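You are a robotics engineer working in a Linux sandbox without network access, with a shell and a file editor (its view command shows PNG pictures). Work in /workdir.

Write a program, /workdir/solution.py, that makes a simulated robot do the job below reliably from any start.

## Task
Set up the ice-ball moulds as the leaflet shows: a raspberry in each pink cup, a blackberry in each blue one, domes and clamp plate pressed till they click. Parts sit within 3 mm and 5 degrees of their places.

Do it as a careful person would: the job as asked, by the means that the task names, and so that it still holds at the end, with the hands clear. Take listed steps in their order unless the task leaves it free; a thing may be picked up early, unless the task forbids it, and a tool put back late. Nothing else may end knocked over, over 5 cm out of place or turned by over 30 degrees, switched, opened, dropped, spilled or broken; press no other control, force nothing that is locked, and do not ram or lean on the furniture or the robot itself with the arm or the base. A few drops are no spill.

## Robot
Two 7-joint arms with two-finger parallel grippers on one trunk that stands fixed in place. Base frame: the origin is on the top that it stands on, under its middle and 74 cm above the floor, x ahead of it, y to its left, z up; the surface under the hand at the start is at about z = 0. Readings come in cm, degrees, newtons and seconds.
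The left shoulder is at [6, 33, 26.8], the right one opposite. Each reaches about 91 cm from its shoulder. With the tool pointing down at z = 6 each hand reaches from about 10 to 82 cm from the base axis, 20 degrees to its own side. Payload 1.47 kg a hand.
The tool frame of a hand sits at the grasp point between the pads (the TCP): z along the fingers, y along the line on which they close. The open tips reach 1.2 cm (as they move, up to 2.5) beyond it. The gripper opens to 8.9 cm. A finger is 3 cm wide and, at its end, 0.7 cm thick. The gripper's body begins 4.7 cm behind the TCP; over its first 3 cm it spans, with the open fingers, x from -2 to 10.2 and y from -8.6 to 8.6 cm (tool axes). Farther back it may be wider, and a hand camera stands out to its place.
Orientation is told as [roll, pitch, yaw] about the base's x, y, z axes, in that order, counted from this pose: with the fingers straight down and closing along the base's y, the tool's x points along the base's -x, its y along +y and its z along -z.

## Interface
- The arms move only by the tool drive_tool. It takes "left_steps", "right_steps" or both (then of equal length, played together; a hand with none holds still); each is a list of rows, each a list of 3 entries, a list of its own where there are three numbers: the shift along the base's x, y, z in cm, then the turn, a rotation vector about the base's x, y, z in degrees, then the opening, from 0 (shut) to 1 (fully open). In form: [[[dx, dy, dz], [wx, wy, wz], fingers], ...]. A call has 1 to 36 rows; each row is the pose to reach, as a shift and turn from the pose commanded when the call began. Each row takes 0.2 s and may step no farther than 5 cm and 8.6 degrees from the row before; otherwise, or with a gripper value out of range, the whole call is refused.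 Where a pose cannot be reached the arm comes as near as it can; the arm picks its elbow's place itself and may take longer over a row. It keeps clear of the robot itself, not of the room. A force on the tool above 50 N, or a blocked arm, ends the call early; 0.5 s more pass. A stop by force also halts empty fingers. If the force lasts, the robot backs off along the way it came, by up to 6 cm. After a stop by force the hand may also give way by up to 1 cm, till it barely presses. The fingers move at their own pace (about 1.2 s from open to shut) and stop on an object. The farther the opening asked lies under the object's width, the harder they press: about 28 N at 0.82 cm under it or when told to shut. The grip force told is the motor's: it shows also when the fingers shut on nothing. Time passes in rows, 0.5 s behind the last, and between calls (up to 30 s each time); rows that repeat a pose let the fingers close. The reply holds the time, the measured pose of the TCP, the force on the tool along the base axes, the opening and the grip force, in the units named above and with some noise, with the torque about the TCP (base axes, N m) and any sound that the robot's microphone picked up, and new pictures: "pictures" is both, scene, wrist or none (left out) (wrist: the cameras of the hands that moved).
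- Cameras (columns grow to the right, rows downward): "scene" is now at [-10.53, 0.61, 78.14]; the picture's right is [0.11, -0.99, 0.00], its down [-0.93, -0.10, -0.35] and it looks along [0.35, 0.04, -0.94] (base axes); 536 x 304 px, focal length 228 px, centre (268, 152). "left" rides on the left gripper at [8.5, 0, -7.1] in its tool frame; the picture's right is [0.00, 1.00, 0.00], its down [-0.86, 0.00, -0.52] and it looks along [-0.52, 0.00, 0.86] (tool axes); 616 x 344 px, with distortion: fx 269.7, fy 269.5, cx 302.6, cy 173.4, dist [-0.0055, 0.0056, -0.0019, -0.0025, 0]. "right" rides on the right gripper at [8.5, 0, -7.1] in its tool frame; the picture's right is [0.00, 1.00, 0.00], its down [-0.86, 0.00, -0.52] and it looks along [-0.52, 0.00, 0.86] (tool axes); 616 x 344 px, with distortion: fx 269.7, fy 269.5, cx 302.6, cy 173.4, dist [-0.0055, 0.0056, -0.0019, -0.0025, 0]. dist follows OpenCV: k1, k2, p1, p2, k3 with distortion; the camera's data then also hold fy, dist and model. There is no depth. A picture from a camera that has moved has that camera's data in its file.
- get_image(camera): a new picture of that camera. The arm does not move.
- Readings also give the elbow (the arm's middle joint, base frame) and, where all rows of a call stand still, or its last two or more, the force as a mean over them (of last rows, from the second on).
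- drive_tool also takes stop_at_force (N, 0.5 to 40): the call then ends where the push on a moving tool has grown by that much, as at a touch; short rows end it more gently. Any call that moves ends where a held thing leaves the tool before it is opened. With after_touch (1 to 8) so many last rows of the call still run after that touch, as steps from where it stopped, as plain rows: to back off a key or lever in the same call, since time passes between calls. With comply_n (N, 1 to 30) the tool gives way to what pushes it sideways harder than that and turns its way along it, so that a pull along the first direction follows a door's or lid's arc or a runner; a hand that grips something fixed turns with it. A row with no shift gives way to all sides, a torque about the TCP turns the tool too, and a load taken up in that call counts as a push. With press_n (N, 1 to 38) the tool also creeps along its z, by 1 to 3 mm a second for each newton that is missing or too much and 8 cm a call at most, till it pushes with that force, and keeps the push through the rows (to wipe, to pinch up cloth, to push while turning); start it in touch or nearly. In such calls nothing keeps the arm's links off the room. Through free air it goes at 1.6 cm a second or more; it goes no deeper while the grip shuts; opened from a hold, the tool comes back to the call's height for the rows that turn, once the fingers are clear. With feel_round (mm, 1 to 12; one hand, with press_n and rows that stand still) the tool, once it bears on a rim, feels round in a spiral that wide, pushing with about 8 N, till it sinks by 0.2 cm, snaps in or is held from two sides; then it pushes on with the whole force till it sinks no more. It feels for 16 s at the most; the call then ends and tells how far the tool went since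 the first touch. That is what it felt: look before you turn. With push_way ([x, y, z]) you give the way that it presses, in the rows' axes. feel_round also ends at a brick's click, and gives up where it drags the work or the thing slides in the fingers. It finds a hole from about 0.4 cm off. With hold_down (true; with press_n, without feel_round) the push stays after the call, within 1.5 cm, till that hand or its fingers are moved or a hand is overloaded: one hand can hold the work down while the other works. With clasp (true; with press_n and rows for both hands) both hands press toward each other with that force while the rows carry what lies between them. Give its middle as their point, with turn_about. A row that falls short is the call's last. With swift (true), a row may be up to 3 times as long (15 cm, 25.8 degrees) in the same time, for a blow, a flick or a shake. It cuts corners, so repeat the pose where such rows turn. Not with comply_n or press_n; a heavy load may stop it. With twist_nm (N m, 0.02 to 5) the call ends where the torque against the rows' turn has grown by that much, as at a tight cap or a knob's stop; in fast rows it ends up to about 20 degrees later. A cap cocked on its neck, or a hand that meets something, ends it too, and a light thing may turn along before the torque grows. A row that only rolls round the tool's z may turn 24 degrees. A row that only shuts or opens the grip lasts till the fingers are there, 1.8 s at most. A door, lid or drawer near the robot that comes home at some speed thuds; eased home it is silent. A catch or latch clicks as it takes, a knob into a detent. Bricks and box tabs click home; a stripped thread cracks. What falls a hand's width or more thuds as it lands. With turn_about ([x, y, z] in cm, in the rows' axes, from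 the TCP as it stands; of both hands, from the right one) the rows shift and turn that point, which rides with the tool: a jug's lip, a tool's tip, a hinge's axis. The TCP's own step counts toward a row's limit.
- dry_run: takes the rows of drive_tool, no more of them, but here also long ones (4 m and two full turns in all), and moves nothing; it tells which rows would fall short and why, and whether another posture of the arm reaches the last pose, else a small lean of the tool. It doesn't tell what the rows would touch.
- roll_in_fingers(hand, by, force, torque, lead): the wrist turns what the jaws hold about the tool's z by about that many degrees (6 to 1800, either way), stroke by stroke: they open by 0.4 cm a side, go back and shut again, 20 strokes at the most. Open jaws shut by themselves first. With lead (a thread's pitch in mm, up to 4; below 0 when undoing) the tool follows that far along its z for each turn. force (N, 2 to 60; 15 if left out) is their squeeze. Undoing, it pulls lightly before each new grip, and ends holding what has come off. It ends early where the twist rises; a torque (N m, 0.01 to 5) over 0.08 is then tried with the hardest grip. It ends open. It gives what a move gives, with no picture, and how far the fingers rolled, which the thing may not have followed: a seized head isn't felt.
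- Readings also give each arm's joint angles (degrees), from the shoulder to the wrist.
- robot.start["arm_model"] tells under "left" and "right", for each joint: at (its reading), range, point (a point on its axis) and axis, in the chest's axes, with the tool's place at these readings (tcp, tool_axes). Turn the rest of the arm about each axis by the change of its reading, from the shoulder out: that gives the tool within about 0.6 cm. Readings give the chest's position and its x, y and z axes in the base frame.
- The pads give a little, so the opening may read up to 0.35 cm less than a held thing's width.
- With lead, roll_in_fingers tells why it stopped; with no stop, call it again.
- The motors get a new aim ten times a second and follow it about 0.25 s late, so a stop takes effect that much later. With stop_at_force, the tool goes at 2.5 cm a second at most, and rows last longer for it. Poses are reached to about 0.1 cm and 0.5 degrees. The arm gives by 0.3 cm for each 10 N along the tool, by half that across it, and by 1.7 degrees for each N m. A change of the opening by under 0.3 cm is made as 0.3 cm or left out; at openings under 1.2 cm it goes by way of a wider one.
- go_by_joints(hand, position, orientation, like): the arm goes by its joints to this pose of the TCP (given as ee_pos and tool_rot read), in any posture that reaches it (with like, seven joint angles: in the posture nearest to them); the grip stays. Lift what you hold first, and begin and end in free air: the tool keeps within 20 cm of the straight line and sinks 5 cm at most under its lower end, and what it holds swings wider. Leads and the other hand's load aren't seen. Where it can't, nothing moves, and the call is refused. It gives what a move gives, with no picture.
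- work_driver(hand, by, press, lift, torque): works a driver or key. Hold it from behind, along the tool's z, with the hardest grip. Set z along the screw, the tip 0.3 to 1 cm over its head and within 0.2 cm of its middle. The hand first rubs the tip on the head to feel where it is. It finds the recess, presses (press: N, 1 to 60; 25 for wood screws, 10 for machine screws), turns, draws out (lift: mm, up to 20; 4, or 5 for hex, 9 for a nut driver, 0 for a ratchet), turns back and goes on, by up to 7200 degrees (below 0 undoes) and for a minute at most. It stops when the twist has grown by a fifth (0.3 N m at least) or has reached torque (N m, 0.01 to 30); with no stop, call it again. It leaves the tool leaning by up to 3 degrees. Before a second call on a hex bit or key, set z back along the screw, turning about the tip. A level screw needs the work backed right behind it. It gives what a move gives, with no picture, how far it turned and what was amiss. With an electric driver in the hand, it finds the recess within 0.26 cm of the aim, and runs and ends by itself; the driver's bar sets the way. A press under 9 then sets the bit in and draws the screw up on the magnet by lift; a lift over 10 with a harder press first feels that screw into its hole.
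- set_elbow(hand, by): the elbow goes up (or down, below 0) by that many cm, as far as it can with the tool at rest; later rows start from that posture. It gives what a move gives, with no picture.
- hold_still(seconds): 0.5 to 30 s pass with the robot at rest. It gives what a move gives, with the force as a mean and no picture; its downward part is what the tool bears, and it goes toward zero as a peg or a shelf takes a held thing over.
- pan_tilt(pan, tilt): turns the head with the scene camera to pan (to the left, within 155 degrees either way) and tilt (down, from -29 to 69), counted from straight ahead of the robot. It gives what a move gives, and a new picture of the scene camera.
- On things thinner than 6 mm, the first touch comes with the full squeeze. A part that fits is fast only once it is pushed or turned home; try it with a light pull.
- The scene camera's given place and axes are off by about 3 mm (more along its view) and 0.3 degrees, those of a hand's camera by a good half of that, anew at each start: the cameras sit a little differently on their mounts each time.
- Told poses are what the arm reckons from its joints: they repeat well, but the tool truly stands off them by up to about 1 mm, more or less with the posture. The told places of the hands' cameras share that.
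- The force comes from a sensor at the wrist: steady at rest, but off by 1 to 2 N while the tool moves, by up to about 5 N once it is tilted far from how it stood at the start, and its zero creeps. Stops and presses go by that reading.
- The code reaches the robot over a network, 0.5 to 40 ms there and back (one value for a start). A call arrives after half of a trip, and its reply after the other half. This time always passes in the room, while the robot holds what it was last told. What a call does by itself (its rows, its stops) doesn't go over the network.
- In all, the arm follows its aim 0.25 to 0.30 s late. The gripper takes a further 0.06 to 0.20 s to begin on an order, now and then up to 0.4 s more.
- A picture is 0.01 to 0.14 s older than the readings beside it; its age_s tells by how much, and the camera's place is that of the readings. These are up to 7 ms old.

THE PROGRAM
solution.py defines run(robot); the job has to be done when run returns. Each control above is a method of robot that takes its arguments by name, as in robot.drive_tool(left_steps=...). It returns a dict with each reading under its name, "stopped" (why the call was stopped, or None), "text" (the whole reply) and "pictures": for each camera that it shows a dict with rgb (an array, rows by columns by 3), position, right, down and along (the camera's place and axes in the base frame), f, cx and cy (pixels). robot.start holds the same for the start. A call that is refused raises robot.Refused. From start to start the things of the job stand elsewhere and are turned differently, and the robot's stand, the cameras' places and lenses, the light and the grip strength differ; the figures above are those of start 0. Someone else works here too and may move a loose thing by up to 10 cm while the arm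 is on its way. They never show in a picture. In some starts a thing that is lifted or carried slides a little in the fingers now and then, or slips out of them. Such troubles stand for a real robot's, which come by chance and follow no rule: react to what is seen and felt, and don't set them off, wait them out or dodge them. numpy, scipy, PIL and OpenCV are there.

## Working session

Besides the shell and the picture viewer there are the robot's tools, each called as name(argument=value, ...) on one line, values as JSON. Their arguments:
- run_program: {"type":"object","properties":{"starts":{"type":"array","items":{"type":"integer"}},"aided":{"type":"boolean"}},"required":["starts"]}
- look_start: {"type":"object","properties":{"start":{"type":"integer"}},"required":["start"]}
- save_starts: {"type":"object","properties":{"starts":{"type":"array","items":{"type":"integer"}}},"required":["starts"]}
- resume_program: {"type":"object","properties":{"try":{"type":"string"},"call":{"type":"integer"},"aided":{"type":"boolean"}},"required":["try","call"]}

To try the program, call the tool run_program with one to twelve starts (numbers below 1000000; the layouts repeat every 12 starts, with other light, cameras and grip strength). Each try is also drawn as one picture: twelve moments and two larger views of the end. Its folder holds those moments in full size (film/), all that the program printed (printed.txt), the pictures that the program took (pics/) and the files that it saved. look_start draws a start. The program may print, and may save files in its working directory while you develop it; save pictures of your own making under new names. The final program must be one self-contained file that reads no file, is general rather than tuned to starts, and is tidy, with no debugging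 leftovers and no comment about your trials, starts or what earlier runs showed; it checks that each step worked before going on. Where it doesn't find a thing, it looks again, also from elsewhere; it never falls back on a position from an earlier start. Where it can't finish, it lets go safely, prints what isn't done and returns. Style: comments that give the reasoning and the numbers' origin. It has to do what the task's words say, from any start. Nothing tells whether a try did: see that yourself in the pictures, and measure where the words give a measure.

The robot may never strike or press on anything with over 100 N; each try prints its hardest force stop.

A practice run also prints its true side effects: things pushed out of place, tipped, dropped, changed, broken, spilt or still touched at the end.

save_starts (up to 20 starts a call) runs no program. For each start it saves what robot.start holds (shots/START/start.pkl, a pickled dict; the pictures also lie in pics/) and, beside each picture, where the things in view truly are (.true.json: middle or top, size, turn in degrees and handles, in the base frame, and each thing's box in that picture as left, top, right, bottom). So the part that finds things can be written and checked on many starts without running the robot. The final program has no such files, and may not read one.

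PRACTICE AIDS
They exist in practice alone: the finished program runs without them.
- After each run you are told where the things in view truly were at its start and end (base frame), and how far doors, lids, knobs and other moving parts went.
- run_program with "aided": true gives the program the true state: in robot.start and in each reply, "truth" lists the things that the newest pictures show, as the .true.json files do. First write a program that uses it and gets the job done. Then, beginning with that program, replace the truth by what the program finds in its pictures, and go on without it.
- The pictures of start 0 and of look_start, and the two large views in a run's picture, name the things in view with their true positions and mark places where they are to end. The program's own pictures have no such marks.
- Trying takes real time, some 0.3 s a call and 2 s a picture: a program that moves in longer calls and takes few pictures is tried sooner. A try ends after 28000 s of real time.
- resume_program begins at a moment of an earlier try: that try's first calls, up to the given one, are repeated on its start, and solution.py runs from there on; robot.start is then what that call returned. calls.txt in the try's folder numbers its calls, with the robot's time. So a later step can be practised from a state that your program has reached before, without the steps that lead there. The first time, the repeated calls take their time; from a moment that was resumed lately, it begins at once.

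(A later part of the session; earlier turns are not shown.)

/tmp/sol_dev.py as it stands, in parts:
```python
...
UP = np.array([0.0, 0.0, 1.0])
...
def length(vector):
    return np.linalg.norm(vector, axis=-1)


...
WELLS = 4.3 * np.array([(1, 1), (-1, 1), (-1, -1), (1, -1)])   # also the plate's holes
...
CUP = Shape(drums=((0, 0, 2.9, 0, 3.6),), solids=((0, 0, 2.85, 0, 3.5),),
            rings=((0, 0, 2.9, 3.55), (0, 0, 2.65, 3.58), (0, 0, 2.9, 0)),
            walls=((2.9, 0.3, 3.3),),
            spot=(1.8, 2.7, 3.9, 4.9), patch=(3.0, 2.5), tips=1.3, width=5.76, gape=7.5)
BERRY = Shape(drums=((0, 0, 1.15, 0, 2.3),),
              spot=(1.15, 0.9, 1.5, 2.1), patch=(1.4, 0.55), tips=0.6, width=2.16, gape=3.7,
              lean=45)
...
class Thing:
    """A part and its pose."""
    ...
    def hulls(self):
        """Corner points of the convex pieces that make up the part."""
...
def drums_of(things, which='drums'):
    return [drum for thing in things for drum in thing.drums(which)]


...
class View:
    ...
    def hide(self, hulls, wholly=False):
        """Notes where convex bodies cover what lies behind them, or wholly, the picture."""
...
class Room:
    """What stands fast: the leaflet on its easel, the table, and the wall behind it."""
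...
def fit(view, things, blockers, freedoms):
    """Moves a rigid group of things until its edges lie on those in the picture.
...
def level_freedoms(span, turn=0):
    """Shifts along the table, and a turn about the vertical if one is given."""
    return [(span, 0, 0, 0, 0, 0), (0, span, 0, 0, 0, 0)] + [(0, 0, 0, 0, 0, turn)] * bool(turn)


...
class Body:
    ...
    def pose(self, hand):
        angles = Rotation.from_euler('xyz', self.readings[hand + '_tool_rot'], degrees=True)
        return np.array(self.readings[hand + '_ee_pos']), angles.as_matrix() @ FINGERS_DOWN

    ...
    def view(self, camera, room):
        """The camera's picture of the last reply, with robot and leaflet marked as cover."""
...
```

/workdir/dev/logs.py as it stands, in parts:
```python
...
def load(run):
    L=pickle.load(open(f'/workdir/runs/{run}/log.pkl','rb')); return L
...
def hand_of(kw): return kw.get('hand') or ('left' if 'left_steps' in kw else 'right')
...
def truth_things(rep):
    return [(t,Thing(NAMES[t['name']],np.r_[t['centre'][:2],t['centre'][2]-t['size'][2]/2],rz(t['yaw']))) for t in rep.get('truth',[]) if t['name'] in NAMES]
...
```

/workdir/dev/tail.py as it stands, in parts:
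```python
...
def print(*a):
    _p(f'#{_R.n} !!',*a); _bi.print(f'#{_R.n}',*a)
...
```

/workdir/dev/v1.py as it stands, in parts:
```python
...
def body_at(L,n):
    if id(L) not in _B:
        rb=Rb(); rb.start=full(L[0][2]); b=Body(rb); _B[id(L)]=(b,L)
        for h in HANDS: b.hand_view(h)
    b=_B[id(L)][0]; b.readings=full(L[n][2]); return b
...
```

```bash
cd /workdir; cat -n src/h_job.py | sed 's/^ *//' 
```

```text
1	# ---------------------------------------------------------------------------------------------
2	# The job.
3	
4	TILTS = (0, 15, -15, 30, 45, 55)   # a leaning hand reaches parts close to the robot itself
5	
6	
7	def grip_pose(shape, yaw, tilt):
8	    """The TCP's place from the part's origin, and the tool's axes, for a grip on the part.
9	
10	    The fingers close on the part's axis.  If they lean, their lower corner comes near that axis,
11	    and for a berry right onto it.
12	    """
13	    axes, most = tool_axes(yaw, tilt), 1.5 if shape is BERRY else 0.8
14	    aside = -np.clip(tilt / 30, -most, most)
15	    height = shape.tips + (1.5 - np.abs(aside)) * np.abs(np.sin(np.radians(tilt)))
16	    return (np.multiply.outer(height, UP) - aside[..., None] * axes[..., 0]
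17	            - tip_reach(shape.width) * axes[..., 2]), axes
18	
19	
20	def station_place(place, axes, height=RISE):
21	    """The place that lies so much higher than a pose, back along the fingers."""
22	    return place + height * axes[..., 2] / axes[..., 2:, 2]
23	
24	
25	def release_place(seat):
26	    """Where a part is let go: in its seat, or a berry as deep in the bowl as the fingers go."""
27	    return np.r_[seat.place[:2], BOWL_REACH - BERRY.tips] if seat.shape is BERRY else seat.place
28	
29	
30	def carrying_pose(held, place, axes):
31	    """The tool's pose that gives a held part this pose."""
32	    tool = axes @ held.axes.T
33	    return place - tool @ held.place, tool
34	
35	
36	@dataclass
37	class Station:
38	    """A posture in free air, and the pose that is reached from it on a straight line."""
39	    cost: float
40	    posture: np.ndarray
41	    place: np.ndarray
42	    axes: np.ndarray
43	
44	
45	class Job(Scout):
46	
47	    def __init__(self, robot):
48	        super().__init__(robot)
49	        self.source = None    # for a part on its way: where it was gripped, and how it stood
50	        self.way_out = None   # the place that the hand came down from, while it is down
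51	        self.gape = None      # the opening that frees the fingers down there
52	        self.trying = None    # the hand and posture of the present attempt
53	        self.failed = []      # those of the attempts that were blocked
54	        self.mistaken = []    # places at which a closer look did not find the expected part
55	
56	    # ----------------------------------------------------------------------------- planning
57	
58	    def stations(self, hand, space, places, axes, away):
59	        """Stations for the poses, each `away` from its pose, the best first."""
60	        arm = self.body.arms[hand]
61	        outer, index = arm.postures(places + away, axes)
62	        inner, reached = arm.solve(outer, places[index], axes[index])
63	        good = reached & (travel(outer, inner) < 50)
64	        outer, inner, index = outer[good], inner[good], index[good]
65	        slack = space.slack(np.stack([outer, (outer + inner) / 2, inner])).min(0)
66	        costs = arm.strain(inner) + 4 * ramp(slack, 2, 0) ** 2
67	        for who, posture in self.failed:
68	            costs += 4 * (who == hand) * ramp(travel(outer, posture), 45, 15)
69	        return [Station(costs[k], outer[k], places[index[k]], axes[index[k]])
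70	                for k in np.argsort(costs) if slack[k] > 0]
71	
72	    def grip_space(self, hand, thing):
73	        return self.space(hand, thing.shape.gape, self.map.obstacles(but=thing), floor=-9, alone=True)
74	
75	    def grips(self, hand, thing, tilt):
76	        """Stations from which the hand can come down on a part along its fingers."""
77	        yaws = thing.yaw + np.arange(0, 360, 15.0)
78	        offsets, axes = grip_pose(thing.shape, yaws, 0 * yaws + tilt)
79	        found = self.stations(hand, self.grip_space(hand, thing), thing.place + offsets, axes,
80	                              station_place(0, axes))
81	        if tilt:   # the part then leaves on a slant, and must not meet its neighbours
82	            others = self.map.obstacles(but=thing) + MAST
83	            found = [station for station in found if drum_gaps(
84	                np.vstack(thing.hulls())[:, None] + np.outer(
85	                    np.arange(1, RISE), station.axes[:, 2] / station.axes[2, 2]), others).min() > 0.3]
86	        for station in found:
87	            station.cost += travel(self.body.joints(hand), station.posture) / 250
88	            if thing.shape.slab:   # taken square, so that the camera looks over a side
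89	                station.cost += abs(wrapped(heading(station.axes[:, 1]) - thing.yaw, 90)) / 45
90	        return found
91	
92	    def settings(self, hand, held, seat, start):
93	        """Stations from which the held part can be lowered onto its seat."""
94	        turns = np.arange(0, 360, 90.0 if held.shape.slab else 15.0)
95	        places, axes = carrying_pose(held, release_place(seat), seat.axes @ rz(turns))
96	        # What lies under the seat, and the flat of the tray, cannot meet the fingers.
97	        drums = [drum for drum in self.map.obstacles()
98	                 if length(drum[:2] - seat.place[:2]) > 2 and drum[4] > seat.place[2] + held.shape.tips - 0.3]
99	        space = self.space(hand, held.shape.width + 1.3, drums, floor=-9, alone=True)
100	        away = np.tile((RISE - release_place(seat)[2]) * UP, (len(turns), 1))
101	        found = self.stations(hand, space, places, axes, away)
102	        for station in found:
103	            station.cost += travel(start, station.posture) / 250
104	            # From beyond the tray's middle, the post would hide the seat from the camera.
105	            outward = (seat.place - self.map.tray.place)[:2] / 6.08
106	            station.cost += 2.5 * ramp(outward @ station.axes[:2, 0], 0.3, -0.9) * (length(outward) > 0.5)
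107	        return sorted(found, key=lambda station: station.cost)
108	
109	    def choose(self, seat):
110	        """The hand, part and grip with which picking up and setting down are easiest, or None."""
111	        best, least, settings, things = None, np.inf, {}, self.map.of_kind(seat.kind)
112	        # One that has fallen into the seat is in the way of any other.
113	        things = [thing for thing in things if length(thing.place - seat.place) < 2] or things
114	        tilts = sorted(TILTS, key=lambda tilt: abs(tilt - seat.shape.lean))
115	        for tilt, thing, hand in product(tilts, things, HANDS):
116	            cost = (abs(tilt - seat.shape.lean) / 12 + 2 * (1 - thing.score) + thing.doubt
117	                    + 1.5 * (hand != self.hand)
118	                    + 4 * sum(length(thing.place - place) < 3 for place in self.mistaken))
119	            for grip in self.grips(hand, thing, tilt)[:12] if cost < least else ():
120	                # A round part is held alike from whichever side it is taken.
121	                turn = thing.shape.slab and round(heading(grip.axes[:, 1]) - thing.yaw) % 90
122	                if (hand, tilt, turn) not in settings:
123	                    held = in_frame(thing, grip.place, grip.axes)
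124	                    settings[hand, tilt, turn] = self.settings(hand, held, seat, grip.posture)[:1]
125	                for setting in settings[hand, tilt, turn]:
126	                    if cost + grip.cost + setting.cost < least:
127	                        best, least = (hand, thing, grip), cost + grip.cost + setting.cost
128	        return best
129	
130	    # ----------------------------------------------------------------------------- short moves
131	
132	    def lower(self, place, axes, step=0.5):
133	        """Goes to a pose, `step` in a row, and stops at a touch; returns whether there was one."""
134	        body = self.body
135	        if self.way_out is None:
136	            self.way_out = body.pose(self.hand)[0]
137	        stopped = body.drive(self.hand, place, axes, step=step, stop_at_force=TOUCH)
138	        if stopped and self.held:
139	            self.check_hold()
140	        if 'out of reach' in body.readings['text']:
141	            raise Blocked(f'the {self.hand} hand does not get there')
142	        return bool(stopped)
143	
144	    def rise(self):
145	        """Goes back up the way that the hand came down."""
146	        if self.way_out is not None:
147	            place, self.way_out = self.way_out, None
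148	            self.body.drive(self.hand, place, step=1.5)
149	
150	    def release(self):
151	        self.body.drive(self.hand, width=self.gape, rest=2)
152	        self.held = None
153	
154	    def squeezes(self, count):
155	        """Readings of the grip force: a faint one drowns in their 0.3 N of noise."""
156	        yield self.body.squeeze(self.hand)
157	        for _ in range(count - 1):
158	            self.body.drive(self.hand)
159	            yield self.body.squeeze(self.hand)
160	
161	    def check_hold(self):
162	        """Raises Trouble if the fingers no longer feel the part.  Empty ones read 0.2 N at most."""
163	        if self.held.shape is BERRY:
164	            holds = any(squeeze > 0.35 for squeeze in self.squeezes(8))
165	        else:
166	            holds = self.body.squeeze(self.hand) > 5
167	        if not holds:
168	            kind, self.held = self.held.kind, None
169	            raise Trouble(f'the {kind} is not in the fingers')
170	
171	    # ----------------------------------------------------------------------------- picking up
172	
173	    def pinpoint(self, view, thing, span):
174	        """The part's exact pose in a close picture, or None if it is not there."""
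175	        others = [other for other in self.map.stack() + self.map.loose if other is not thing]
176	        found, share = fit(view, [thing], drums_of(others, 'solids'),
177	                           level_freedoms(span, 7 * span * bool(thing.shape.slab)))
178	        return found if share > 0.3 else None
179	
180	    def sight(self, thing):
181	        """Looks down on the part that the hand has come for, and corrects its place in the map."""
182	        view = self.picture(self.hand)
183	        cover = view.cover.copy()
184	        self.look(view)
185	        view.cover = cover
186	        near = [other for other in self.map.of_kind(thing.kind)
187	                if length(other.place - thing.place) < 2.2]
188	        if not near:
189	            raise Trouble(f'the {thing.kind} is not where it was seen')
190	        part = self.pinpoint(view, near[0], 1.0)
191	        if not part:
192	            self.map.loose.remove(near[0])
193	            self.mistaken.append(near[0].place)
194	            raise Blocked(f'what was taken for a {thing.kind} does not look like one from close by')
195	        near[0].place, near[0].axes = part.place, part.axes
196	        return near[0]
197	
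198	    def close_on(self, shape):
199	        """Grips firmly, or a berry just enough: it weighs 0.05 N, and 7 N would dent it."""
200	        body, hand = self.body, self.hand
201	        if shape is not BERRY:
202	            body.drive(hand, width=shape.width - 0.9, rest=3)
203	            return body.squeeze(hand) > 5 and abs(body.width(hand) - shape.width) < 0.25
204	        # A berry is 2.0 to 2.2 across and gives 1 N for each half millimetre.  The fingers make
205	        # so small a step only by way of a wider opening.
206	        for width in np.arange(2.21, 1.8, -0.05):
207	            body.drive(hand, width=2.7, rest=1)
208	            body.drive(hand, width=width, rest=3)
209	            squeeze = body.squeeze(hand)
210	            if squeeze > 1.2 or squeeze > 0.35 and np.mean(list(self.squeezes(4))) > 0.7:
211	                return True
212	        return False
213	
214	    def pick(self, seat):
215	        body = self.body
216	        choice = self.choose(seat)
217	        if not choice:
218	            self.look_closer([thing.place for thing in self.map.of_kind(seat.kind)])
219	            raise Trouble(f'no hand has room to bring a {seat.kind} to its place')
220	        hand, thing, grip = choice
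221	        self.hand, self.gape, self.trying = hand, thing.shape.gape, (hand, grip.posture)
222	        self.take(hand)
223	        body.drive(hand, width=self.gape)
224	        self.go(hand, grip.posture)
225	
226	        seen, part = thing.moved(thing.place), self.sight(thing)
227	        turn = rz(wrapped(part.yaw - seen.yaw, 90) * bool(part.shape.slab))
228	        place, axes = part.place + turn @ (grip.place - seen.place), turn @ grip.axes
229	        way = np.linspace(station_place(place, axes), place, 4)
230	        postures, reached = body.arms[hand].solve(np.tile(body.joints(hand), (4, 1)), way, axes)
231	        if not reached.all() or self.grip_space(hand, part).slack(postures).min() < -0.3:
232	            raise Blocked(f'there is no room for the hand at the {part.kind}')
233	        body.drive(hand, way[0], axes)
234	        if self.lower(place, axes):
235	            raise Blocked(f'the hand was stopped on its way down to the {part.kind}')
236	
237	        # Seen flat from between the fingers, its place is less exact than from above.
238	        between = self.pinpoint(self.picture(hand), part, 0.8)
239	        if not between or length(between.place - part.place) > 0.5:
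240	            raise Blocked(f'the {part.kind} is not between the fingers')
241	        if not self.close_on(part.shape):
242	            raise Blocked(f'the fingers did not close on the {part.kind} as they should')
243	        self.map.loose.remove(part)
244	        self.source = Station(0, grip.posture, place, axes), part
245	        self.held = in_frame(part, *body.pose(hand))
246	        self.held.place[1] = 0   # the fingers centre it
247	        self.rise()
248	        self.check_hold()
249	
250	    def put_back(self):
251	        """Stands the held part where it was taken from.  Let go, it stands upright again."""
252	        hand, (grip, part) = self.hand, self.source
253	        self.take(hand)
254	        self.go(hand, grip.posture)
255	        self.body.drive(hand, station_place(grip.place, grip.axes), grip.axes)
256	        if self.lower(station_place(grip.place, grip.axes, 2), grip.axes):
257	            raise Trouble(f'the place that the {part.kind} came from is not free')
258	        self.lower(grip.place + 0.15 * UP, grip.axes, GENTLE)
259	        self.gape = part.shape.gape
260	        self.release()
261	        self.source = None
262	        self.map.loose.append(part)
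263	        self.rise()
264	
265	    # ----------------------------------------------------------------------------- setting down
266	
267	    def measure_plate(self, view):
268	        """Measures how the held plate has slid and turned in the fingers."""
269	        place, axes = self.body.pose(self.hand)
270	        sink, shift = np.r_[UP, 0, 0, 0], np.r_[np.cross(axes[:, 1], UP), 0, 0, 0]
271	        spin, lean = np.r_[0, 0, 0, UP], np.r_[0, 0, 0, axes[:, 1]]
272	        found = from_frame(self.held, place, axes)
273	        for freedoms in ([0.8 * sink, 0.4 * shift, 9 * spin],
274	                         [0.2 * sink, 0.2 * shift, spin, 5 * lean]):
275	            found, share = fit(view, [found], [], freedoms)
276	        if share > 0.4:
277	            self.held = in_frame(found, place, axes)
278	
279	    def aim(self, part):
280	        """Looks at the held part and the tray; returns the part's seat and the tool's pose there."""
281	        view = self.picture(self.hand)
282	        self.check_hold()
283	        if part.shape is PLATE:
284	            self.measure_plate(view)
285	        now = from_frame(self.held, *self.body.pose(self.hand))
286	        view.hide(now.hulls(), wholly=True)
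287	        if not self.map.track_tray(view):
288	            self.map.tray.doubt = LOST
289	            raise Blocked('the tray is not to be seen under the hand')
290	        seat = self.map.seated(part)
291	        turn = wrapped(now.yaw - seat.yaw, 90) if part.shape is PLATE else 0
292	        return (seat, *carrying_pose(self.held, release_place(seat), rz(now.yaw - turn)))
293	
294	    def carry(self, seat):
295	        """Takes the held part to a station over its seat."""
296	        hand = self.hand
297	        found = self.settings(hand, self.held, seat, self.body.joints(hand))
298	        if not found:
299	            self.trying = hand, self.source[0].posture
300	            raise Misfit(f'held as it is, the {seat.kind} cannot be brought to its place')
301	        self.trying = hand, found[0].posture
302	        self.take(hand)
303	        # A berry is not carried over the other cups: from a wrong one it could not be taken back.
304	        shunned = [(*cup.place[:2], 2.2, 0, 99) for cup in self.map.stack() if seat.shape is BERRY
305	                   and cup.shape is CUP and length((cup.place - seat.place)[:2]) > 2]
306	        try:
307	            self.go(hand, found[0].posture, shunned=shunned)
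308	        except Blocked:
309	            self.go(hand, found[0].posture)
310	
311	    def enter(self, shape, place, axes):
312	        """Lowers the held part the last bit, by touch; returns whether it has got in."""
313	        body, hand = self.body, self.hand
314	        if shape is BERRY:
315	            touched = self.lower(place, axes, GENTLE)
316	            if body.pose(hand)[0][2] > place[2] + 0.9:   # the fingers stand on the cup's rim
317	                return False
318	            if touched:
319	                body.drive(hand, body.pose(hand)[0] + 0.15 * UP)
320	            return True
321	        # A part that stops half as high as the rim or peg that it has to pass is caught on that.
322	        caught, clicks = place[2] + {CUP: 0.55, DOME: 0.4, PLATE: 0.6}[shape], body.clicks
323	        if not self.lower(place - 0.4 * UP, axes, GENTLE):
324	            return False
325	        # A round part then feels its way in.  The plate must not: it would push the domes over.
326	        if body.pose(hand)[0][2] > caught and shape is not PLATE:
327	            body.drive(hand, rest=2, press_n=8, feel_round=4, push_way=[0, 0, -1])
328	            self.check_hold()
329	        return body.pose(hand)[0][2] < caught or body.clicks > clicks
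330	
331	    def set_down(self, part):
332	        body, hand, shape = self.body, self.hand, part.shape
333	        expected = self.map.seated(part)
334	        self.carry(expected)
335	        seat, place, axes = self.aim(part)
336	        if length(seat.place - expected.place) > 1.5:
337	            raise Trouble('the tray has been moved')
338	        body.drive(hand, np.r_[place[:2], body.pose(hand)[0][2]], axes)
339	
340	        # It is aimed again from 0.8 above the rim, or the spouts, that it has to pass.
341	        hover = {CUP: 1.9, BERRY: 1.8, DOME: 1.5, PLATE: 2.7}[shape] * UP
342	        clicks = body.clicks
343	        for _ in range(3):
344	            if self.lower(place + hover, axes):
345	                raise Misfit(f'the {part.kind} met something above its place')
346	            expected, (seat, place, axes) = seat, self.aim(part)
347	            if length(seat.place - expected.place) > 0.8:
348	                raise Trouble('the tray has been moved')
349	            self.lower(place + hover, axes)
350	            # Inside a cup the fingers open no more than they must.
351	            self.gape = body.width(hand) + (0.35 if shape is BERRY else 1.3)
352	            if self.enter(shape, place, axes):
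353	                break
354	        else:
355	            raise Misfit(f'the {part.kind} does not go down into its place')
356	        if shape in (DOME, PLATE):
357	            self.press(clicks)
358	        self.release()
359	        self.rise()
360	        if not self.look_after(part, clicked=shape in (DOME, PLATE)):
361	            raise Trouble(f'the {part.kind} is not to be seen in its place')
362	
363	    def press(self, clicks):
364	        """Presses the held part straight down, ever harder, until it clicks."""
365	        body, hand = self.body, self.hand
366	        unloaded = body.force(hand)
367	        for force in (10, 16, 22, 28, 33, 38, 38):
368	            if body.clicks > clicks:
369	                return
370	            # Under load the arm bends sideways, 0.015 for each newton, and would drag the tray.
371	            sideways = (body.force(hand) - unloaded) * (1, 1, 0)
372	            body.drive(hand, body.pose(hand)[0] + 0.015 * sideways, rest=4, press_n=force,
373	                       push_way=[0, 0, -1])
374	        if body.clicks == clicks:
375	            raise Misfit(f'the {self.held.kind} did not click')
376	
377	    def look_after(self, part, clicked=False, fallen=False):
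378	        """Looks down from the hand that has just held the part; returns whether that is set up.
379	
380	        A berry that has fallen into its cup is as it should be.  Anything else that has fallen
381	        into its seat counts as loose, to be taken again and set down properly.
382	        """
383	        self.body.drive(self.hand, width=FULL_WIDTH)
384	        view = self.picture(self.hand)
385	        if clicked or self.map.shows_seated(view, part):
386	            if fallen and part.shape is not BERRY:
387	                self.map.loose.append(self.map.seated(part))
388	            else:
389	                self.map.laid.append(part)
390	        self.look(view)
391	        return part in self.map.laid
392	
393	    # ----------------------------------------------------------------------------- the steps
394	
395	    def recover(self, trouble):
396	        """Gets the hand up and clear after a trouble, so that the step can start over."""
397	        if isinstance(trouble, Blocked):
398	            self.failed.append(self.trying)
399	        if self.held:
400	            with suppress(Trouble):
401	                self.check_hold()
402	        if not self.held and self.way_out is not None:
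403	            self.release()
404	        self.rise()
405	        if self.held and isinstance(trouble, Misfit):
406	            self.put_back()
407	
408	    def bring(self, part):
409	        """Does one step of the leaflet, starting over where something goes wrong."""
410	        trouble = None
411	        for _ in range(10):
412	            try:
413	                if trouble:
414	                    self.recover(trouble)
415	                if self.source and not self.held:   # it has left the fingers, right here
416	                    self.source = None
417	                    if self.look_after(part, fallen=True):
418	                        return
419	                self.find('tray')
420	                if not self.held:
421	                    self.find(part.kind)
422	                    self.pick(self.map.seated(part))
423	                self.set_down(part)
424	                self.source = None
425	                return
426	            except NotFound:
427	                raise
428	            except Trouble as new:
429	                trouble = new
430	                print(f'{part.kind}: {trouble}')
431	        raise Trouble(f'the {part.kind} could not be put in its place')
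432	
433	    def leave(self):
434	        """Lets go of what is held, where it came from, and takes both hands clear."""
435	        with suppress(Trouble):
436	            self.recover(Misfit())
437	        for hand in HANDS if self.map.room.table else ():
438	            with suppress(Trouble):
439	                self.park(hand)
440	
441	
442	def leaflet_steps():
443	    """The parts in the leaflet's order, with their poses in the tray's frame.
444	
445	    Seen from before the leaflet, pink is far right and near left, blue on the other diagonal.
446	    """
447	    layers = ((('pink cup', 'blue cup'), WELL_FLOOR), (('raspberry', 'blackberry'), BERRY_SEAT),
448	              (('dome', 'dome'), DOME_SEAT))
449	    return [Thing(kinds[well % 2], np.r_[WELLS[well], z]) for kinds, z in layers
450	            for well in range(4)] + [Thing('clamp plate', PLATE_SEAT * UP)]
451	
452	
453	STEPS = leaflet_steps()
454	
455	
456	def run(robot):
457	    job = Job(robot)
458	    try:
459	        job.find_all()
460	        for part in STEPS:
461	            job.bring(part)
462	    except Trouble as trouble:
463	        left = ', '.join(part.kind for part in STEPS if part not in job.map.laid)
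464	        print(f'Stopped, as {trouble}.  Not done: {left}.')
465	    job.leave()
```

```bash
cd /workdir; cat dev/ed.py; echo ------; cat dev/tail.py; echo ------; cat dev/q2.py; echo -----; cat dev/q4.py; echo -----; cat dev/fake.py; echo ----; cat dev/replay.py; ls runs | tail -15; nproc
```

```text
def sub(f,a,b):
    s=open(f).read(); assert s.count(a)==1,(f,a,s.count(a)); open(f,'w').write(s.replace(a,b))
def between(f,a,b,new):
    s=open(f).read(); i=s.index(a); j=s.index(b,i); open(f,'w').write(s[:i]+new+s[j:])
H,P,A,D,B,M,G,J=['/workdir/src/'+n+'.py' for n in 'a_head b_parts c_arm d_see e_body f_map g_scout h_job'.split()]; T='/workdir/dev/tail.py'
------
# ---- dev only: logging of calls, truth and fits
import pickle as _pk, time as _tm, traceback as _tb, os as _os, builtins as _bi
_NAMES={'blue mould cup':'blue cup','pink mould cup':'pink cup','frosted dome':'dome','large blackberry':'blackberry','large raspberry':'raspberry','teal clamp plate':'clamp plate','white mould tray':'tray'}
_D=[]
def _p(*a): _D.append(' '.join(map(str,a)))
def print(*a):
    _p(f'#{_R.n} !!',*a); _bi.print(f'#{_R.n}',*a)
class _Rec:
    def __init__(s,r): s._r=r; s.start=r.start; s.Refused=r.Refused; s.log=[('start',{},s._slim(r.start))]; s.truth=r.start.get('truth',[]); s.n=0; s.t=0
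    def _slim(s,rep):
        rep=dict(rep); rep.pop('text',0); rep['pictures']={c:dict(p,rgb=cv2.imencode('.png',p['rgb'])[1]) for c,p in (rep.get('pictures') or {}).items()}; return rep
    def __getattr__(s,name):
        def call(**kw):
            s.n+=1
            try: rep=getattr(s._r,name)(**kw)
            except s.Refused as e:
                s.log.append((name,kw,str(e))); _p(f'   #{s.n} REFUSED',name,str(e)[:200]); raise
            s.log.append((name,kw,s._slim(rep)))
            s.t=rep.get('time_s',s.t)
            if rep.get('pictures') and 'truth' in rep: s.truth=rep['truth']
            h=kw.get('hand') or ('left' if 'left_steps' in kw else 'right')
            odd=[f'{k}={str(v)[:90]}' for k,v in rep.items() if v and (k in('stopped','heard') or 'reach' in k or 'short' in k)]
            if name=='go_by_joints':
                a=Arm(s.start,h); c=a.centres(np.array([rep[h+'_joint angles'],kw['like']]),np.zeros((1,4))); d=length(c[0]-c[1]).max()
                if d>4: odd.append(f"POSTURE off {d:.0f}cm like {np.round(kw['like'])} by {np.round(np.array(rep[h+'_joint angles'])-kw['like'])}")
            if 'feel_round' in kw: odd.append('FEEL '+str(rep.get(f'the {h} tool went since the first touch')))
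            if odd or 'press_n' in kw: _p(f'   #{s.n}',name[:5],kw.get('press_n',''),rep[h+'_ee_pos'],'F',rep[h+'_ft_force'],'w',rep[h+'_gripper_width'],*[o.replace('the force on the tool changed by as much as was asked','touch').split('; the comm')[0] for o in odd])
            return rep
        return call
def _err(t):
    c=[x for x in _R.truth if _NAMES.get(x['name'])==t.kind]
    if not c: return ''
    x=min(c,key=lambda x:length(np.array(x['centre'][:2])-t.place[:2])); mid=t.place+t.axes[:,2]*x['size'][2]/2
    return f"err {np.round(mid-x['centre'],2)}"+(f" yaw {wrapped(t.yaw-x['yaw'],90):.1f}" if t.shape.slab else '')+(f" TILT {x['tilt']}" if x.get('tilt',0)>2 else '')
def _wrap(owner,name,after=None,before=None):
    f=owner[name] if isinstance(owner,dict) else getattr(owner,name)
    def g(*a,**k):
        if before: before(*a,**k)
        r=f(*a,**k)
        if after: after(r,*a,**k)
        return r
    if isinstance(owner,dict): owner[name]=g
    else: setattr(owner,name,g)
_wrap(globals(),'fit',lambda r,v,th,*a:_p(f'     #{_R.n} fit {r[0].kind} {r[1]:.2f} s{v.scale(r[0].place):.0f} d{np.round(r[0].place-th[0].place,2)}'+(f' dyaw {wrapped(r[0].yaw-th[0].yaw):.1f}' if r[0].shape.slab else ''),_err(r[0]) if r[1]>.3 else '') if r[1]>0 else 0)
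_wrap(Job,'choose',lambda r,s,seat:r and _p(f'  #{_R.n} choose',r[0],r[1].place.round(1),f'score {r[1].score:.2f} cost {r[2].cost:.1f} tilt {np.degrees(np.arcsin(r[2].axes[2,0])):.0f}',r[2].posture.round(),_err(r[1])))
_wrap(Job,'bring',before=lambda s,p:_p(f'#{_R.n} t={_R.t:.0f} ===',p.kind,p.place))
def _inhand(r,s,v):
    c=[x for x in _R.truth if _NAMES.get(x['name'])==s.held.kind]; P,A=s.body.pose(s.hand); now=from_frame(s.held,P,A)
    if not c: return
    x=min(c,key=lambda x:length(np.array(x['centre'])-now.place)); mid=now.place+now.axes[:,2]*x['size'][2]/2
    _p(f'     #{_R.n} inhand true-believed (tool)',np.round((x['centre']-mid)@A,2),'tilt',x.get('tilt',0))
_wrap(Job,'aim',_inhand)
_wrap(Job,'close_on',lambda r,s,sh:_p(f'     #{_R.n} closed ask {s.body.asked[s.hand]:.2f}',s.body.width(s.hand),s.body.squeeze(s.hand),r))
_wrap(Job,'lower',lambda r,s,place,axes,step=.5:_p(f'     #{_R.n} gentle',s.held and s.held.kind,r,f'over {s.body.pose(s.hand)[0][2]-place[2]-.4:.2f}') if step<.5 else 0)
def _seated(r,m,v,part):
    h,rad=part.shape.patch; c,sh=v.share(COLOURS[part.kind],m.seated(part).place+np.vstack([circle(rad*k,h,16) for k in(.75,1)]))
    _p(f'     #{_R.n} seated {part.kind} {r} shown {sh.mean():.2f} colour {c[sh].mean() if sh.any() else 0:.2f}')
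_wrap(Map,'shows_seated',_seated)
_wrap(Scout,'survey',lambda r,s,*e:_p(f'  #{_R.n} survey done; missing',s.map.missing(),[(t.kind,*t.place[:2].round(1).tolist(),round(float(t.score),2),round(float(t.doubt),1)) for t in s.map.loose]))
_wrap(Space,'route',lambda r,*a:_p(f'  #{_R.n} route',r and len(r)) if r is None or len(r)>2 else 0)
_run=run
def run(robot):
    global _R
    _R=_Rec(robot); t=_tm.process_time()
    try: _run(_R)
    except Exception: print(_tb.format_exc()[-700:])
    finally:
        print(f'END t={_R.t:.0f} cpu {_tm.process_time()-t:.0f}')
        open('detail.txt','w').write('\n'.join(_D)+'\n'); _pk.dump(_R.log,open('log.pkl','wb'))
------
exec(open('dev/logs.py').read().split("if __name__=='__main__' and len")[0])
import glob,re
rows=[]
for run in sorted(g for a in sys.argv[1:] for g in glob.glob(f'runs/{a}_*')):
    L=load(run[5:]); D=open(run+'/detail.txt').read()
    for m in re.finditer(r'#(\d+) seated (\w+berry) (\w+) shown (\S+) colour (\S+)',D):
        n=int(m[1]); k=max(i for i in range(n) if not isinstance(L[i][2],str) and L[i][2].get('pictures'))
        h=hand_of(L[n][1]); g=re.findall(r'gentle \w+berry (\w+) over (\S+)',D[:m.start()])
        def near(r,P,name): 
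            c=[t for t in r['truth'] if name in t['name'] and 'dish' not in t['name']]
            return min(c,key=lambda t:np.hypot(*(np.array(t['centre'])-P)[:2]))
        try: P=np.array(L[n][2][h+'_ee_pos']); A=Rotation.from_euler('xyz',L[k][2][h+'_tool_rot'],degrees=True).as_matrix()@FINGERS_DOWN; P=P+2.5*A[:,2]; b0=near(L[k][2],P,'berry'); b1=near(L[n][2],P,'berry'); c=near(L[n][2],P,'cup')
        except ValueError: print(run[-2:],n,'no truth',m[3]); continue
        F=np.array([np.cross(A[:,1],UP),A[:,1]])[:,:2]
        d=lambda b:np.round(F@(np.array(b['centre'])-c['centre'])[:2],1)
        rows.append((round(np.degrees(np.arcsin(A[2,0]))/5)*5,run[-2:],n,m[2][:4],d(b0),b0['centre'][2],b0['tilt'],'->',d(b1),b1['centre'][2],b1['tilt'],'col',m[5],g and g[-1][0][0],g and round(float(g[-1][1])+.4,2)))
rows.sort(key=lambda r:r[:3])
for t in sorted({r[0] for r in rows}):
    R=[r for r in rows if r[0]==t]; print('tilt',t,'n',len(R),'toppled',sum(r[10]>5 for r in R),'off',sum(np.hypot(*r[8])>.29 for r in R),'touch',[r[-1] for r in R if r[-2]=='T'],'mincol',min(r[12] for r in R))
    for r in R:
        if r[10]>5 or np.hypot(*r[8])>.2 or r[6]>2: print('   ',*r[1:])
-----
exec(open('dev/v1.py').read().split("if __name__=='__main__' and len")[0])
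ims=[]
for a in sys.argv[1:]:
    run,ns=a.split(':'); L=load(run)
    for n in map(int,ns.split(',')):
        b=body_at(L,n); h=hand_of(L[n][1]); v=b.view(h,Room())
        T=truth_things(L[n][2]); tr=[th for t,th in T if th.kind=='tray'][0]; tr.place[2]=0
        things=[tr]+[th for t,th in T if th.shape is CUP and abs(t['centre'][2]-2.2)<.1]
        im=overlay(v,things,1.0); cv2.putText(im,f'{run[-2:]}:{n}',(4,14),0,.5,(0,255,255),1); ims+=[np.uint8(v.rgb[...,::-1]),im]
mont(ims,'view/a.png',2,1)
-----
"""kinematic stand-in for planner tests: no pictures; the map is filled from truth"""
exec(open('dev/t7.py').read().split("if __name__")[0])
def layout(s):
    tr={}
    for k in range(s,32,12):
        for c in ('scene','left','right'):
            for t in json.load(open(f'shots/{k}/pics/000_{c}.true.json'))['things']: tr[t['name'],tuple(np.round(t['centre']))]=t
    return [Thing(NAMES[t['name']],np.r_[t['centre'][:2],t['foot_top_z'][0]],rz(t['yaw'])) for t in tr.values() if t['name'] in NAMES]
for s in map(int,sys.argv[1:]):
    rb=Rb(); rb.start=st=pickle.load(open(f'shots/{s}/start.pkl','rb')); J=Job(rb); b=J.body; m=J.map; t0=time.time()
    m.room.find_leaflet([b.view(c,m.room) for c in st['pictures']]); m.room.find_table([b.view(c,m.room) for c in ('scene','left','right')])
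    L=layout(s); m.tray=[t for t in L if t.kind=='tray'][0]; m.loose=[t for t in L if t.kind!='tray']
    b.readings=dict(st); segs=[0]
    tl=[0]
    def swing(h,q):
        if J.held: tl[0]=max(tl[0],np.degrees(np.arccos((b.arms[h].tool(np.linspace(b.joints(h),q,9))[1]@J.held.axes)[:,2,2].min().clip(-1,1))))
        b.readings[h+'_joint angles']=q; segs[0]+=1; return q
    b.swing=swing; print('start',s,end=' ')
    for h in HANDS: J.park(h)
    if 0:print('  park',[b.joints(h)[0] for h in HANDS],segs,'lookouts',[len(J.lookouts(h,m.room.grid(3,1.5).reshape(-1,3))) for h in HANDS],round(time.time()-t0,1)); out=[]
    out=[]
    for part in STEPS:
        if not m.of_kind(part.kind): m.laid.append(part); continue
        t0=time.time(); segs[0]=0
        try:
            seat=m.seated(part); h,th,g=J.choose(seat); J.hand=h; tl[0]=0; J.take(h); b.readings[h+'_gripper_width']=th.shape.gape; J.go(h,g.posture); n=segs[0]
            m.loose.remove(th); held=in_frame(th,g.place,g.axes); se=J.settings(h,held,seat,g.posture)[0]
            sh=[(*c.place[:2],2.2,0,99) for c in m.stack() if th.shape is BERRY and c.shape is CUP and length((c.place-seat.place)[:2])>2]
            J.held=held; J.go(h,se.posture,shunned=sh)
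            out.append(f"{part.kind[:5]} {h[0]} t{np.degrees(np.arccos(-g.axes[2,2])):.0f} c{g.cost:.1f}/{se.cost:.1f} n{n}/{segs[0]-n} T{tl[0]:.0f}")
        except Trouble as e: out.append(f'!!{e}')
        m.laid.append(part); J.held=None
    print('  ',' | '.join(o for o in out if '!!' in o or int(o.split('T')[-1])>25 or o[:5] in('raspb','black')))
----
"""Replays a logged run offline: R=Replay(run, upto); job=play(R) stops with Done at call `upto`"""
exec(open('dev/logs.py').read().split("if __name__=='__main__' and len")[0])
class Done(BaseException): pass
class Replay:
    class Refused(Exception): pass
    def __init__(s,run,upto=None):
        s.L=load(run); s.n=0; s.upto=upto or len(s.L)-1; s.start=s.rep(0)
    def rep(s,n):
        r=full(s.L[n][2]); r['text']=''; return r
    def __getattr__(s,name):
        def call(**kw):
            if s.n>=s.upto: raise Done()
            s.n+=1; nm,k,r=s.L[s.n]
            assert nm==name,(s.n,nm,name)
            if isinstance(r,str): raise s.Refused(r)
            return s.rep(s.n)
        return call
def play(R,stop=None):
    job=S.Job(R)
    try:
        job.find_all()
        for k,part in enumerate(S.STEPS):
            if stop is not None and k>=stop: break
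            job.bring(part)
    except Done: pass
    return job
031_start19
032_start19
033_start19
034_start24
034_start25
034_start26
034_start27
034_start28
034_start29
034_start30
034_start31
034_start32
034_start33
034_start34
034_start35
2
```

```bash
cd /workdir; cat dev/logs.py; echo -----; cat dev/v1.py; echo; python3 dev/q2.py 034; time python3 dev/fake.py 0 1 2 3 4 5 6 7 8 9 10 11
```

```text
exec(open('dev/t7.py').read().split("if __name__")[0])
def load(run):
    L=pickle.load(open(f'/workdir/runs/{run}/log.pkl','rb')); return L
def full(rep):
    rep=dict(rep); rep['pictures']={c:dict(p,rgb=cv2.imdecode(p['rgb'],1)) for c,p in rep.get('pictures',{}).items()}; return rep
def hand_of(kw): return kw.get('hand') or ('left' if 'left_steps' in kw else 'right')
def show(L,a,b):
    for n in range(a,b+1):
        name,kw,r=L[n]
        if isinstance(r,str): print(n,name,'REFUSED',r); continue
        h=hand_of(kw); rows=kw.get(h+'_steps')
        print(n,name[:5],h[0],f"t{r.get('time_s',0):.1f}",(f'rows {len(rows)} d{np.round(rows[-1][0],2)} ask {rows[-1][2]*8.88:.2f}' if rows else ''),{k:v for k,v in kw.items() if k not in(h+'_steps','hand','like','position','orientation')},'->',r.get(h+'_ee_pos'),'F',r.get(h+'_ft_force'),'w',r.get(h+'_gripper_width'),r.get(h+'_finger_force'),r.get('heard',''),(r.get('stopped') or '')[:70])
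def pics(L,ns,cols=3,scale=1,crop=None):
    ims=[]
    for n in ns:
        for c,p in L[n][2].get('pictures',{}).items():
            im=np.ascontiguousarray(cv2.imdecode(p['rgb'],1)[...,::-1])
            if crop: im=np.ascontiguousarray(im[crop[1]:crop[3],crop[0]:crop[2]])
            cv2.putText(im,f'{n}{c[0]}',(4,14),0,0.5,(0,255,255),1); ims.append(im)
    mont(ims,'view/a.png',cols,scale)
def truth_things(rep):
    return [(t,Thing(NAMES[t['name']],np.r_[t['centre'][:2],t['centre'][2]-t['size'][2]/2],rz(t['yaw']))) for t in rep.get('truth',[]) if t['name'] in NAMES]
if __name__=='__main__' and len(sys.argv)>2:
    L=load(sys.argv[1])
    if sys.argv[2]=='show': show(L,int(sys.argv[3]),int(sys.argv[4]))
    if sys.argv[2]=='pics': pics(L,[int(a) for a in sys.argv[5:]],int(sys.argv[3]),float(sys.argv[4]))
-----
exec(open('dev/logs.py').read().split("if __name__=='__main__' and")[0])
import re
_B={}
def body_at(L,n):
    if id(L) not in _B:
        rb=Rb(); rb.start=full(L[0][2]); b=Body(rb); _B[id(L)]=(b,L)
        for h in HANDS: b.hand_view(h)
    b=_B[id(L)][0]; b.readings=full(L[n][2]); return b
def zoom(v,things,sc=3,half=(105,85),col=(0,255,0),gain=1.6):
    c=v.project(things[0].place+1.8*UP); x0,y0=np.int32(c-half)
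    im=cv2.warpAffine(np.uint8(np.clip(255*(v.rgb[...,::-1]/255)**(1/gain),0,255)),np.float32([[sc,0,-sc*x0+(sc-1)/2],[0,sc,-sc*y0+(sc-1)/2]]),(2*half[0]*sc,2*half[1]*sc),flags=cv2.INTER_CUBIC)
    for th in things:
        P,_=visible_edges(v,[th])
        for u in v.project(P[v.shows(P)]): cv2.circle(im,tuple(np.int32((u-(x0,y0)+.5)*sc)),1,col,-1)
    return im
def true_near_tool(L,n,b,h,kind=None):
    T=[(t,th) for t,th in truth_things(L[n][2]) if th.kind!='tray' and (kind is None or kind in th.kind)]
    return min(T,key=lambda x:length(x[1].place-b.pose(h)[0]))
if __name__=='__main__' and len(sys.argv)>1:
    ims=[]
    for a in sys.argv[1:]:
        run,ns=a.split(':'); L=load(run)
        for n in map(int,ns.split(',')):
            b=body_at(L,n); h=hand_of(L[n][1]); v=b.view(h,Room()); t,th=true_near_tool(L,n,b,h); print(t)
            ims.append(zoom(v,[th]))
    mont(ims,'view/a.png',3,0.85)

tilt -15 n 2 toppled 2 off 1 touch [] mincol 0.65
    24 248 blac [0.6 0.6] 5.2 0 -> [0.4 0.2] 3.0 75 col 0.65 F 0.06
    33 230 rasp [0.  0.6] 5.1 0 -> [0.2 0.2] 3.1 25 col 0.96 F 0.0
tilt 0 n 2 toppled 2 off 2 touch [0.55, 0.55] mincol 0.99
    31 196 rasp [0.1 0. ] 5.2 0 -> [-0.4  0. ] 2.2 64 col 0.99 T 0.55
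    32 187 rasp [-0.1  0.1] 5.2 0 -> [-0.4  0.2] 2.2 64 col 1.00 T 0.55
tilt 15 n 10 toppled 9 off 6 touch [] mincol 0.00
    25 249 blac [-0.   0.6] 5.2 0 -> [-0.1  0.5] 3.1 41 col 0.56 F -0.02
    26 235 rasp [-7.3 -2.6] 1.0 94 -> [-7.4 -2.6] 1.0 94 col 0.00 F 0.07
    26 262 rasp [-0.5  0.6] 4.6 94 -> [-0.4  0.3] 3.0 115 col 1.00 F -0.04
    27 129 rasp [0.1 0.3] 5.2 0 -> [-0.1  0. ] 3.0 18 col 1.00 F 0.0
    27 187 rasp [0.1 0.2] 5.1 0 -> [0.5 0.4] 2.9 72 col 1.00 F -0.06
    30 180 blac [-0.5 -0. ] 5.2 0 -> [-0.3 -0.3] 3.0 65 col 0.53 F -0.02
    31 168 blac [ 0.1 -0. ] 5.1 0 -> [ 0.3 -0.2] 2.2 80 col 0.70 F 0.01
    32 156 blac [-0.5 -0.7] 5.2 0 -> [-0.2 -0.2] 3.0 85 col 0.20 F 0.05
    32 158 blac [-0.2 -0.2] 3.0 85 -> [-0.2 -0.2] 3.0 85 col 0.31 F 0.05
tilt 30 n 16 toppled 1 off 1 touch [] mincol 0.38
    34 140 rasp [0. 0.] 5.2 0 -> [0.4 0.1] 2.2 64 col 1.00 F 0.01
tilt 45 n 20 toppled 5 off 2 touch [] mincol 0.62
    24 214 rasp [0.1 0.1] 5.3 0 -> [ 0.1 -0. ] 2.1 92 col 1.00 F -0.09
    28 168 blac [ 0.1 -0.2] 5.1 0 -> [0.2 0.3] 2.2 64 col 0.62 F 0.03
    34 242 blac [0. 0.] 5.2 0 -> [-0.1 -0. ] 2.4 16 col 0.71 F -0.01
    35 141 rasp [0.1 0.2] 5.1 1 -> [0.1 0.4] 2.2 64 col 1.00 F -0.06
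    35 263 blac [ 0.  -0.3] 5.2 1 -> [-0.  -0.2] 2.4 19 col 0.89 F -0.03
tilt 55 n 1 toppled 1 off 1 touch [] mincol 0.00
    26 198 rasp [-35.2  -8.3] 1.6 0 -> [-6.4 -4.4] 1.0 94 col 0.00 F 0.07
start 0    blue  l t30 c6.5/4.8 n2/1 T62 | raspb r t45 c2.4/2.6 n4/3 T20 | black r t30 c1.0/1.1 n1/1 T5 | raspb r t45 c2.2/3.3 n2/3 T44 | black l t15 c0.2/0.8 n2/3 T10
start 1    raspb r t0 c0.2/1.2 n1/1 T0 | black r t15 c1.1/1.6 n1/3 T8 | raspb r t15 c1.0/0.3 n1/2 T2
start 2    raspb r t45 c2.2/3.1 n3/2 T8 | black r t30 c1.1/1.8 n1/1 T22 | raspb r t45 c2.3/3.2 n1/3 T24 | black r t45 c0.5/2.9 n3/2 T15
start 3    blue  r t45 c4.3/4.9 n5/4 T88 | raspb r t15 c2.3/0.8 n1/2 T1 | black r t45 c1.4/2.9 n1/1 T7 | raspb r t15 c1.6/2.1 n1/2 T10 | black r t45 c1.2/4.1 n2/3 T68
start 4    pink  l t15 c0.2/5.7 n1/1 T44 | raspb l t45 c3.8/3.8 n1/1 T0 | black l t30 c2.5/2.3 n2/3 T11 | raspb r t45 c3.2/1.5 n3/2 T8 | black r t45 c0.8/2.8 n1/2 T7
start 5    raspb l t30 c4.1/1.5 n2/2 T34 | black l t45 c3.9/2.6 n2/3 T67 | raspb l t45 c4.6/2.1 n3/3 T35 | black l t30 c3.3/0.9 n2/3 T43
start 6    raspb l t15 c1.8/0.5 n1/1 T0 | black l t45 c0.5/3.8 n1/3 T34 | raspb l t45 c1.9/3.5 n3/3 T18 | black l t15 c0.3/0.8 n1/2 T1
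start 7    raspb r t30 c1.6/2.2 n2/2 T13 | black r t45 c1.0/3.3 n2/2 T33 | raspb r t0 c0.6/0.6 n2/3 T1 | black r t15 c0.3/0.4 n1/1 T0
start 8    raspb l t15 c1.9/0.4 n1/1 T0 | black l t30 c0.8/2.2 n1/2 T18 | raspb l t45 c2.0/3.3 n2/2 T59 | black l t45 c0.3/2.8 n1/2 T15
start 9    blue  r t45 c3.6/6.3 n3/3 T41 | raspb r t30 c3.8/2.6 n4/4 T45 | black r t15 c1.6/1.4 n2/2 T13 | raspb r t15 c2.2/1.0 n1/2 T10 | black r t45 c2.3/4.0 n2/3 T50
start 10    raspb r t30 c1.6/2.2 n2/2 T17 | black r t45 c0.9/3.5 n3/3 T24 | raspb r t0 c0.7/0.5 n2/2 T3 | black r t15 c0.3/0.8 n1/1 T0
start 11    raspb l t45 c1.3/3.1 n2/3 T20 | black l t45 c0.7/2.4 n1/3 T49 | raspb l t30 c1.7/0.8 n3/2 T19 | black l t45 c0.3/3.4 n1/1 T4
real	4m25.411s
user	4m20.023s
sys	0m2.095s
```

```bash
cd /workdir; cat > dev/q5.py <<'EOF'
"""single-cup fit from the berry hover picture vs. tray-based seat"""
exec(open('dev/v1.py').read().split("if __name__=='__main__' and len")[0])
import glob
E=[]
for run in sorted(g for a in sys.argv[1:] for g in glob.glob(f'runs/{a}_*')):
    L=load(run[5:]); D=open(run+'/detail.txt').read(); out=[]
    for m in re.finditer(r'#(\d+) seated (\w+berry) (\w+) shown (\S+) colour (\S+)',D):
        n=int(m[1]); k=max(i for i in range(n) if not isinstance(L[i][2],str) and L[i][2].get('pictures'))
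        h=hand_of(L[k][1]); b=body_at(L,k); v=b.view(h,Room()); P,A=b.pose(h); tip=P+2.5*A[:,2]
        T=truth_things(L[k][2]); cups=[th for t,th in T if th.shape is CUP and abs(t['centre'][2]-2.2)<.1]
        trs=[th for t,th in T if th.kind=='tray']
        if not trs or not cups: continue
        tr=trs[0]; tr.place[2]=0; cup=min(cups,key=lambda c:length((c.place-tip)[:2]))
        if length((cup.place-tip)[:2])>1.5: continue
        be=min([th for t,th in T if th.shape is BERRY],key=lambda c:length(c.place-tip)); v.hide(be.hulls(),wholly=True)
        wells=[Thing('pink cup',tr.place+tr.axes@np.r_[w,.4]) for w in WELLS]
        t2,sh=fit(v,[tr]+wells,[],level_freedoms(.8,3))
        wells=[Thing('pink cup',t2.place+t2.axes@np.r_[w,.4]) for w in WELLS]
        seat=min(wells,key=lambda c:length(c.place-cup.place))
        f,s=fit(v,[seat],drums_of([t2]+[w for w in wells if w is not seat],'solids'),level_freedoms(.4))
        F=np.array([np.cross(A[:,1],UP),A[:,1]])[:,:2]
        e0,e1=F@(seat.place-cup.place)[:2],F@(f.place-cup.place)[:2]; E.append((*e0,*e1,s,np.degrees(np.arcsin(A[2,0]))))
        out.append(f"t{E[-1][-1]:.0f} {e0.round(2)}->{e1.round(2)} {s:.2f}")
    print(run[-2:],' | '.join(out))
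E=np.array(E); print('rms tray',np.sqrt((E[:,:2]**2).mean(0)),'cup',np.sqrt((E[:,2:4]**2).mean(0)),'mean',E[:,:4].mean(0).round(3),'max',length(E[:,:2]).max(),length(E[:,2:4]).max())
EOF
python3 dev/q5.py 034
```

```text
24 t45 [ 0.05 -0.13]->[ 0.03 -0.09] 0.66 | t30 [-0.01 -0.  ]->[ 0.   -0.02] 0.81 | t45 [0.07 0.04]->[0.31 0.11] 0.80 | t-15 [-0.06 -0.02]->[-0.04 -0.01] 0.68
25 t30 [-0.03  0.19]->[-0.3   0.11] 0.78 | t45 [-0.23  0.23]->[0.08 0.42] 0.48 | t30 [0.12 0.04]->[ 0.01 -0.18] 0.73 | t15 [-0.  0.]->[-0.03  0.03] 0.88
26 t45 [0.01 0.  ]->[0.27 0.09] 0.62 | t30 [0.03 0.03]->[0.02 0.07] 0.88 | t15 [0.11 0.12]->[0.04 0.08] 0.87 | t45 [0.02 0.01]->[ 0.03 -0.04] 0.93
27 t15 [ 0.08 -0.05]->[ 0.06 -0.01] 0.83 | t45 [-0.01  0.05]->[0.03 0.01] 0.81 | t15 [0.05 0.01]->[-0.   -0.02] 0.84 | t30 [-0.01 -0.01]->[-0.28  0.02] 0.69
28 t45 [-0.2  -0.06]->[-0.05  0.03] 0.66 | t45 [-0.07  0.01]->[-0.05 -0.1 ] 0.68 | t45 [ 0.26 -0.36]->[ 0.02 -0.11] 0.77 | t30 [-0.16 -0.1 ]->[-0.   -0.05] 0.73
29 t30 [0.08 0.12]->[-0.18  0.1 ] 0.75 | t45 [0.04 0.05]->[0.05 0.02] 1.00 | t30 [-0.13 -0.04]->[-0.43  0.02] 0.68 | t30 [-0.03  0.06]->[-0.29  0.06] 0.79
30 t15 [-0.04 -0.23]->[-0.02  0.01] 0.82 | t15 [0.04 0.03]->[ 0.05 -0.02] 0.81 | t30 [ 0.03 -0.09]->[ 0.02 -0.11] 0.92 | t45 [ 0.02 -0.05]->[ 0.04 -0.02] 0.67
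31 t30 [0.03 0.17]->[0.06 0.07] 0.85 | t15 [ 0.04 -0.03]->[ 0.06 -0.02] 0.85 | t-0 [ 0.07 -0.02]->[ 0.31 -0.2 ] 0.57 | t45 [ 0.   -0.08]->[-0.01 -0.07] 0.89
32 t45 [-0.06 -0.23]->[ 0.04 -0.09] 0.86 | t15 [ 0.04 -0.04]->[-0.02 -0.05] 0.80 | t-0 [-0.    0.02]->[0.21 0.1 ] 0.55 | t45 [0.03 0.02]->[ 0.01 -0.05] 0.79
33 t30 [ 0.03 -0.04]->[-0.25 -0.04] 0.70 | t30 [-0.02  0.04]->[-0.3   0.03] 0.79 | t-15 [-0.06 -0.  ]->[-0.03  0.04] 0.64 | t44 [0.02 0.01]->[ 0.06 -0.04] 0.82
34 t30 [-0.01  0.16]->[0.03 0.08] 0.93 | t45 [0.   0.07]->[-0.01  0.12] 0.74 | t45 [-0.04  0.01]->[0.21 0.03] 0.64 | t45 [0.03 0.03]->[0.09 0.02] 0.76
35 t45 [0.02 0.14]->[0.07 0.04] 0.86 | t30 [0.03 0.02]->[-0.2   0.02] 0.66 | t30 [0.01 0.05]->[0.03 0.02] 0.84 | t45 [ 0.03 -0.23]->[ 0.02 -0.  ] 0.69
rms tray [0.07806502 0.10807373] cup [0.15038575 0.093342  ] mean [ 0.004 -0.001 -0.005  0.008] max 0.44249519040004964 0.43508522602263006
```

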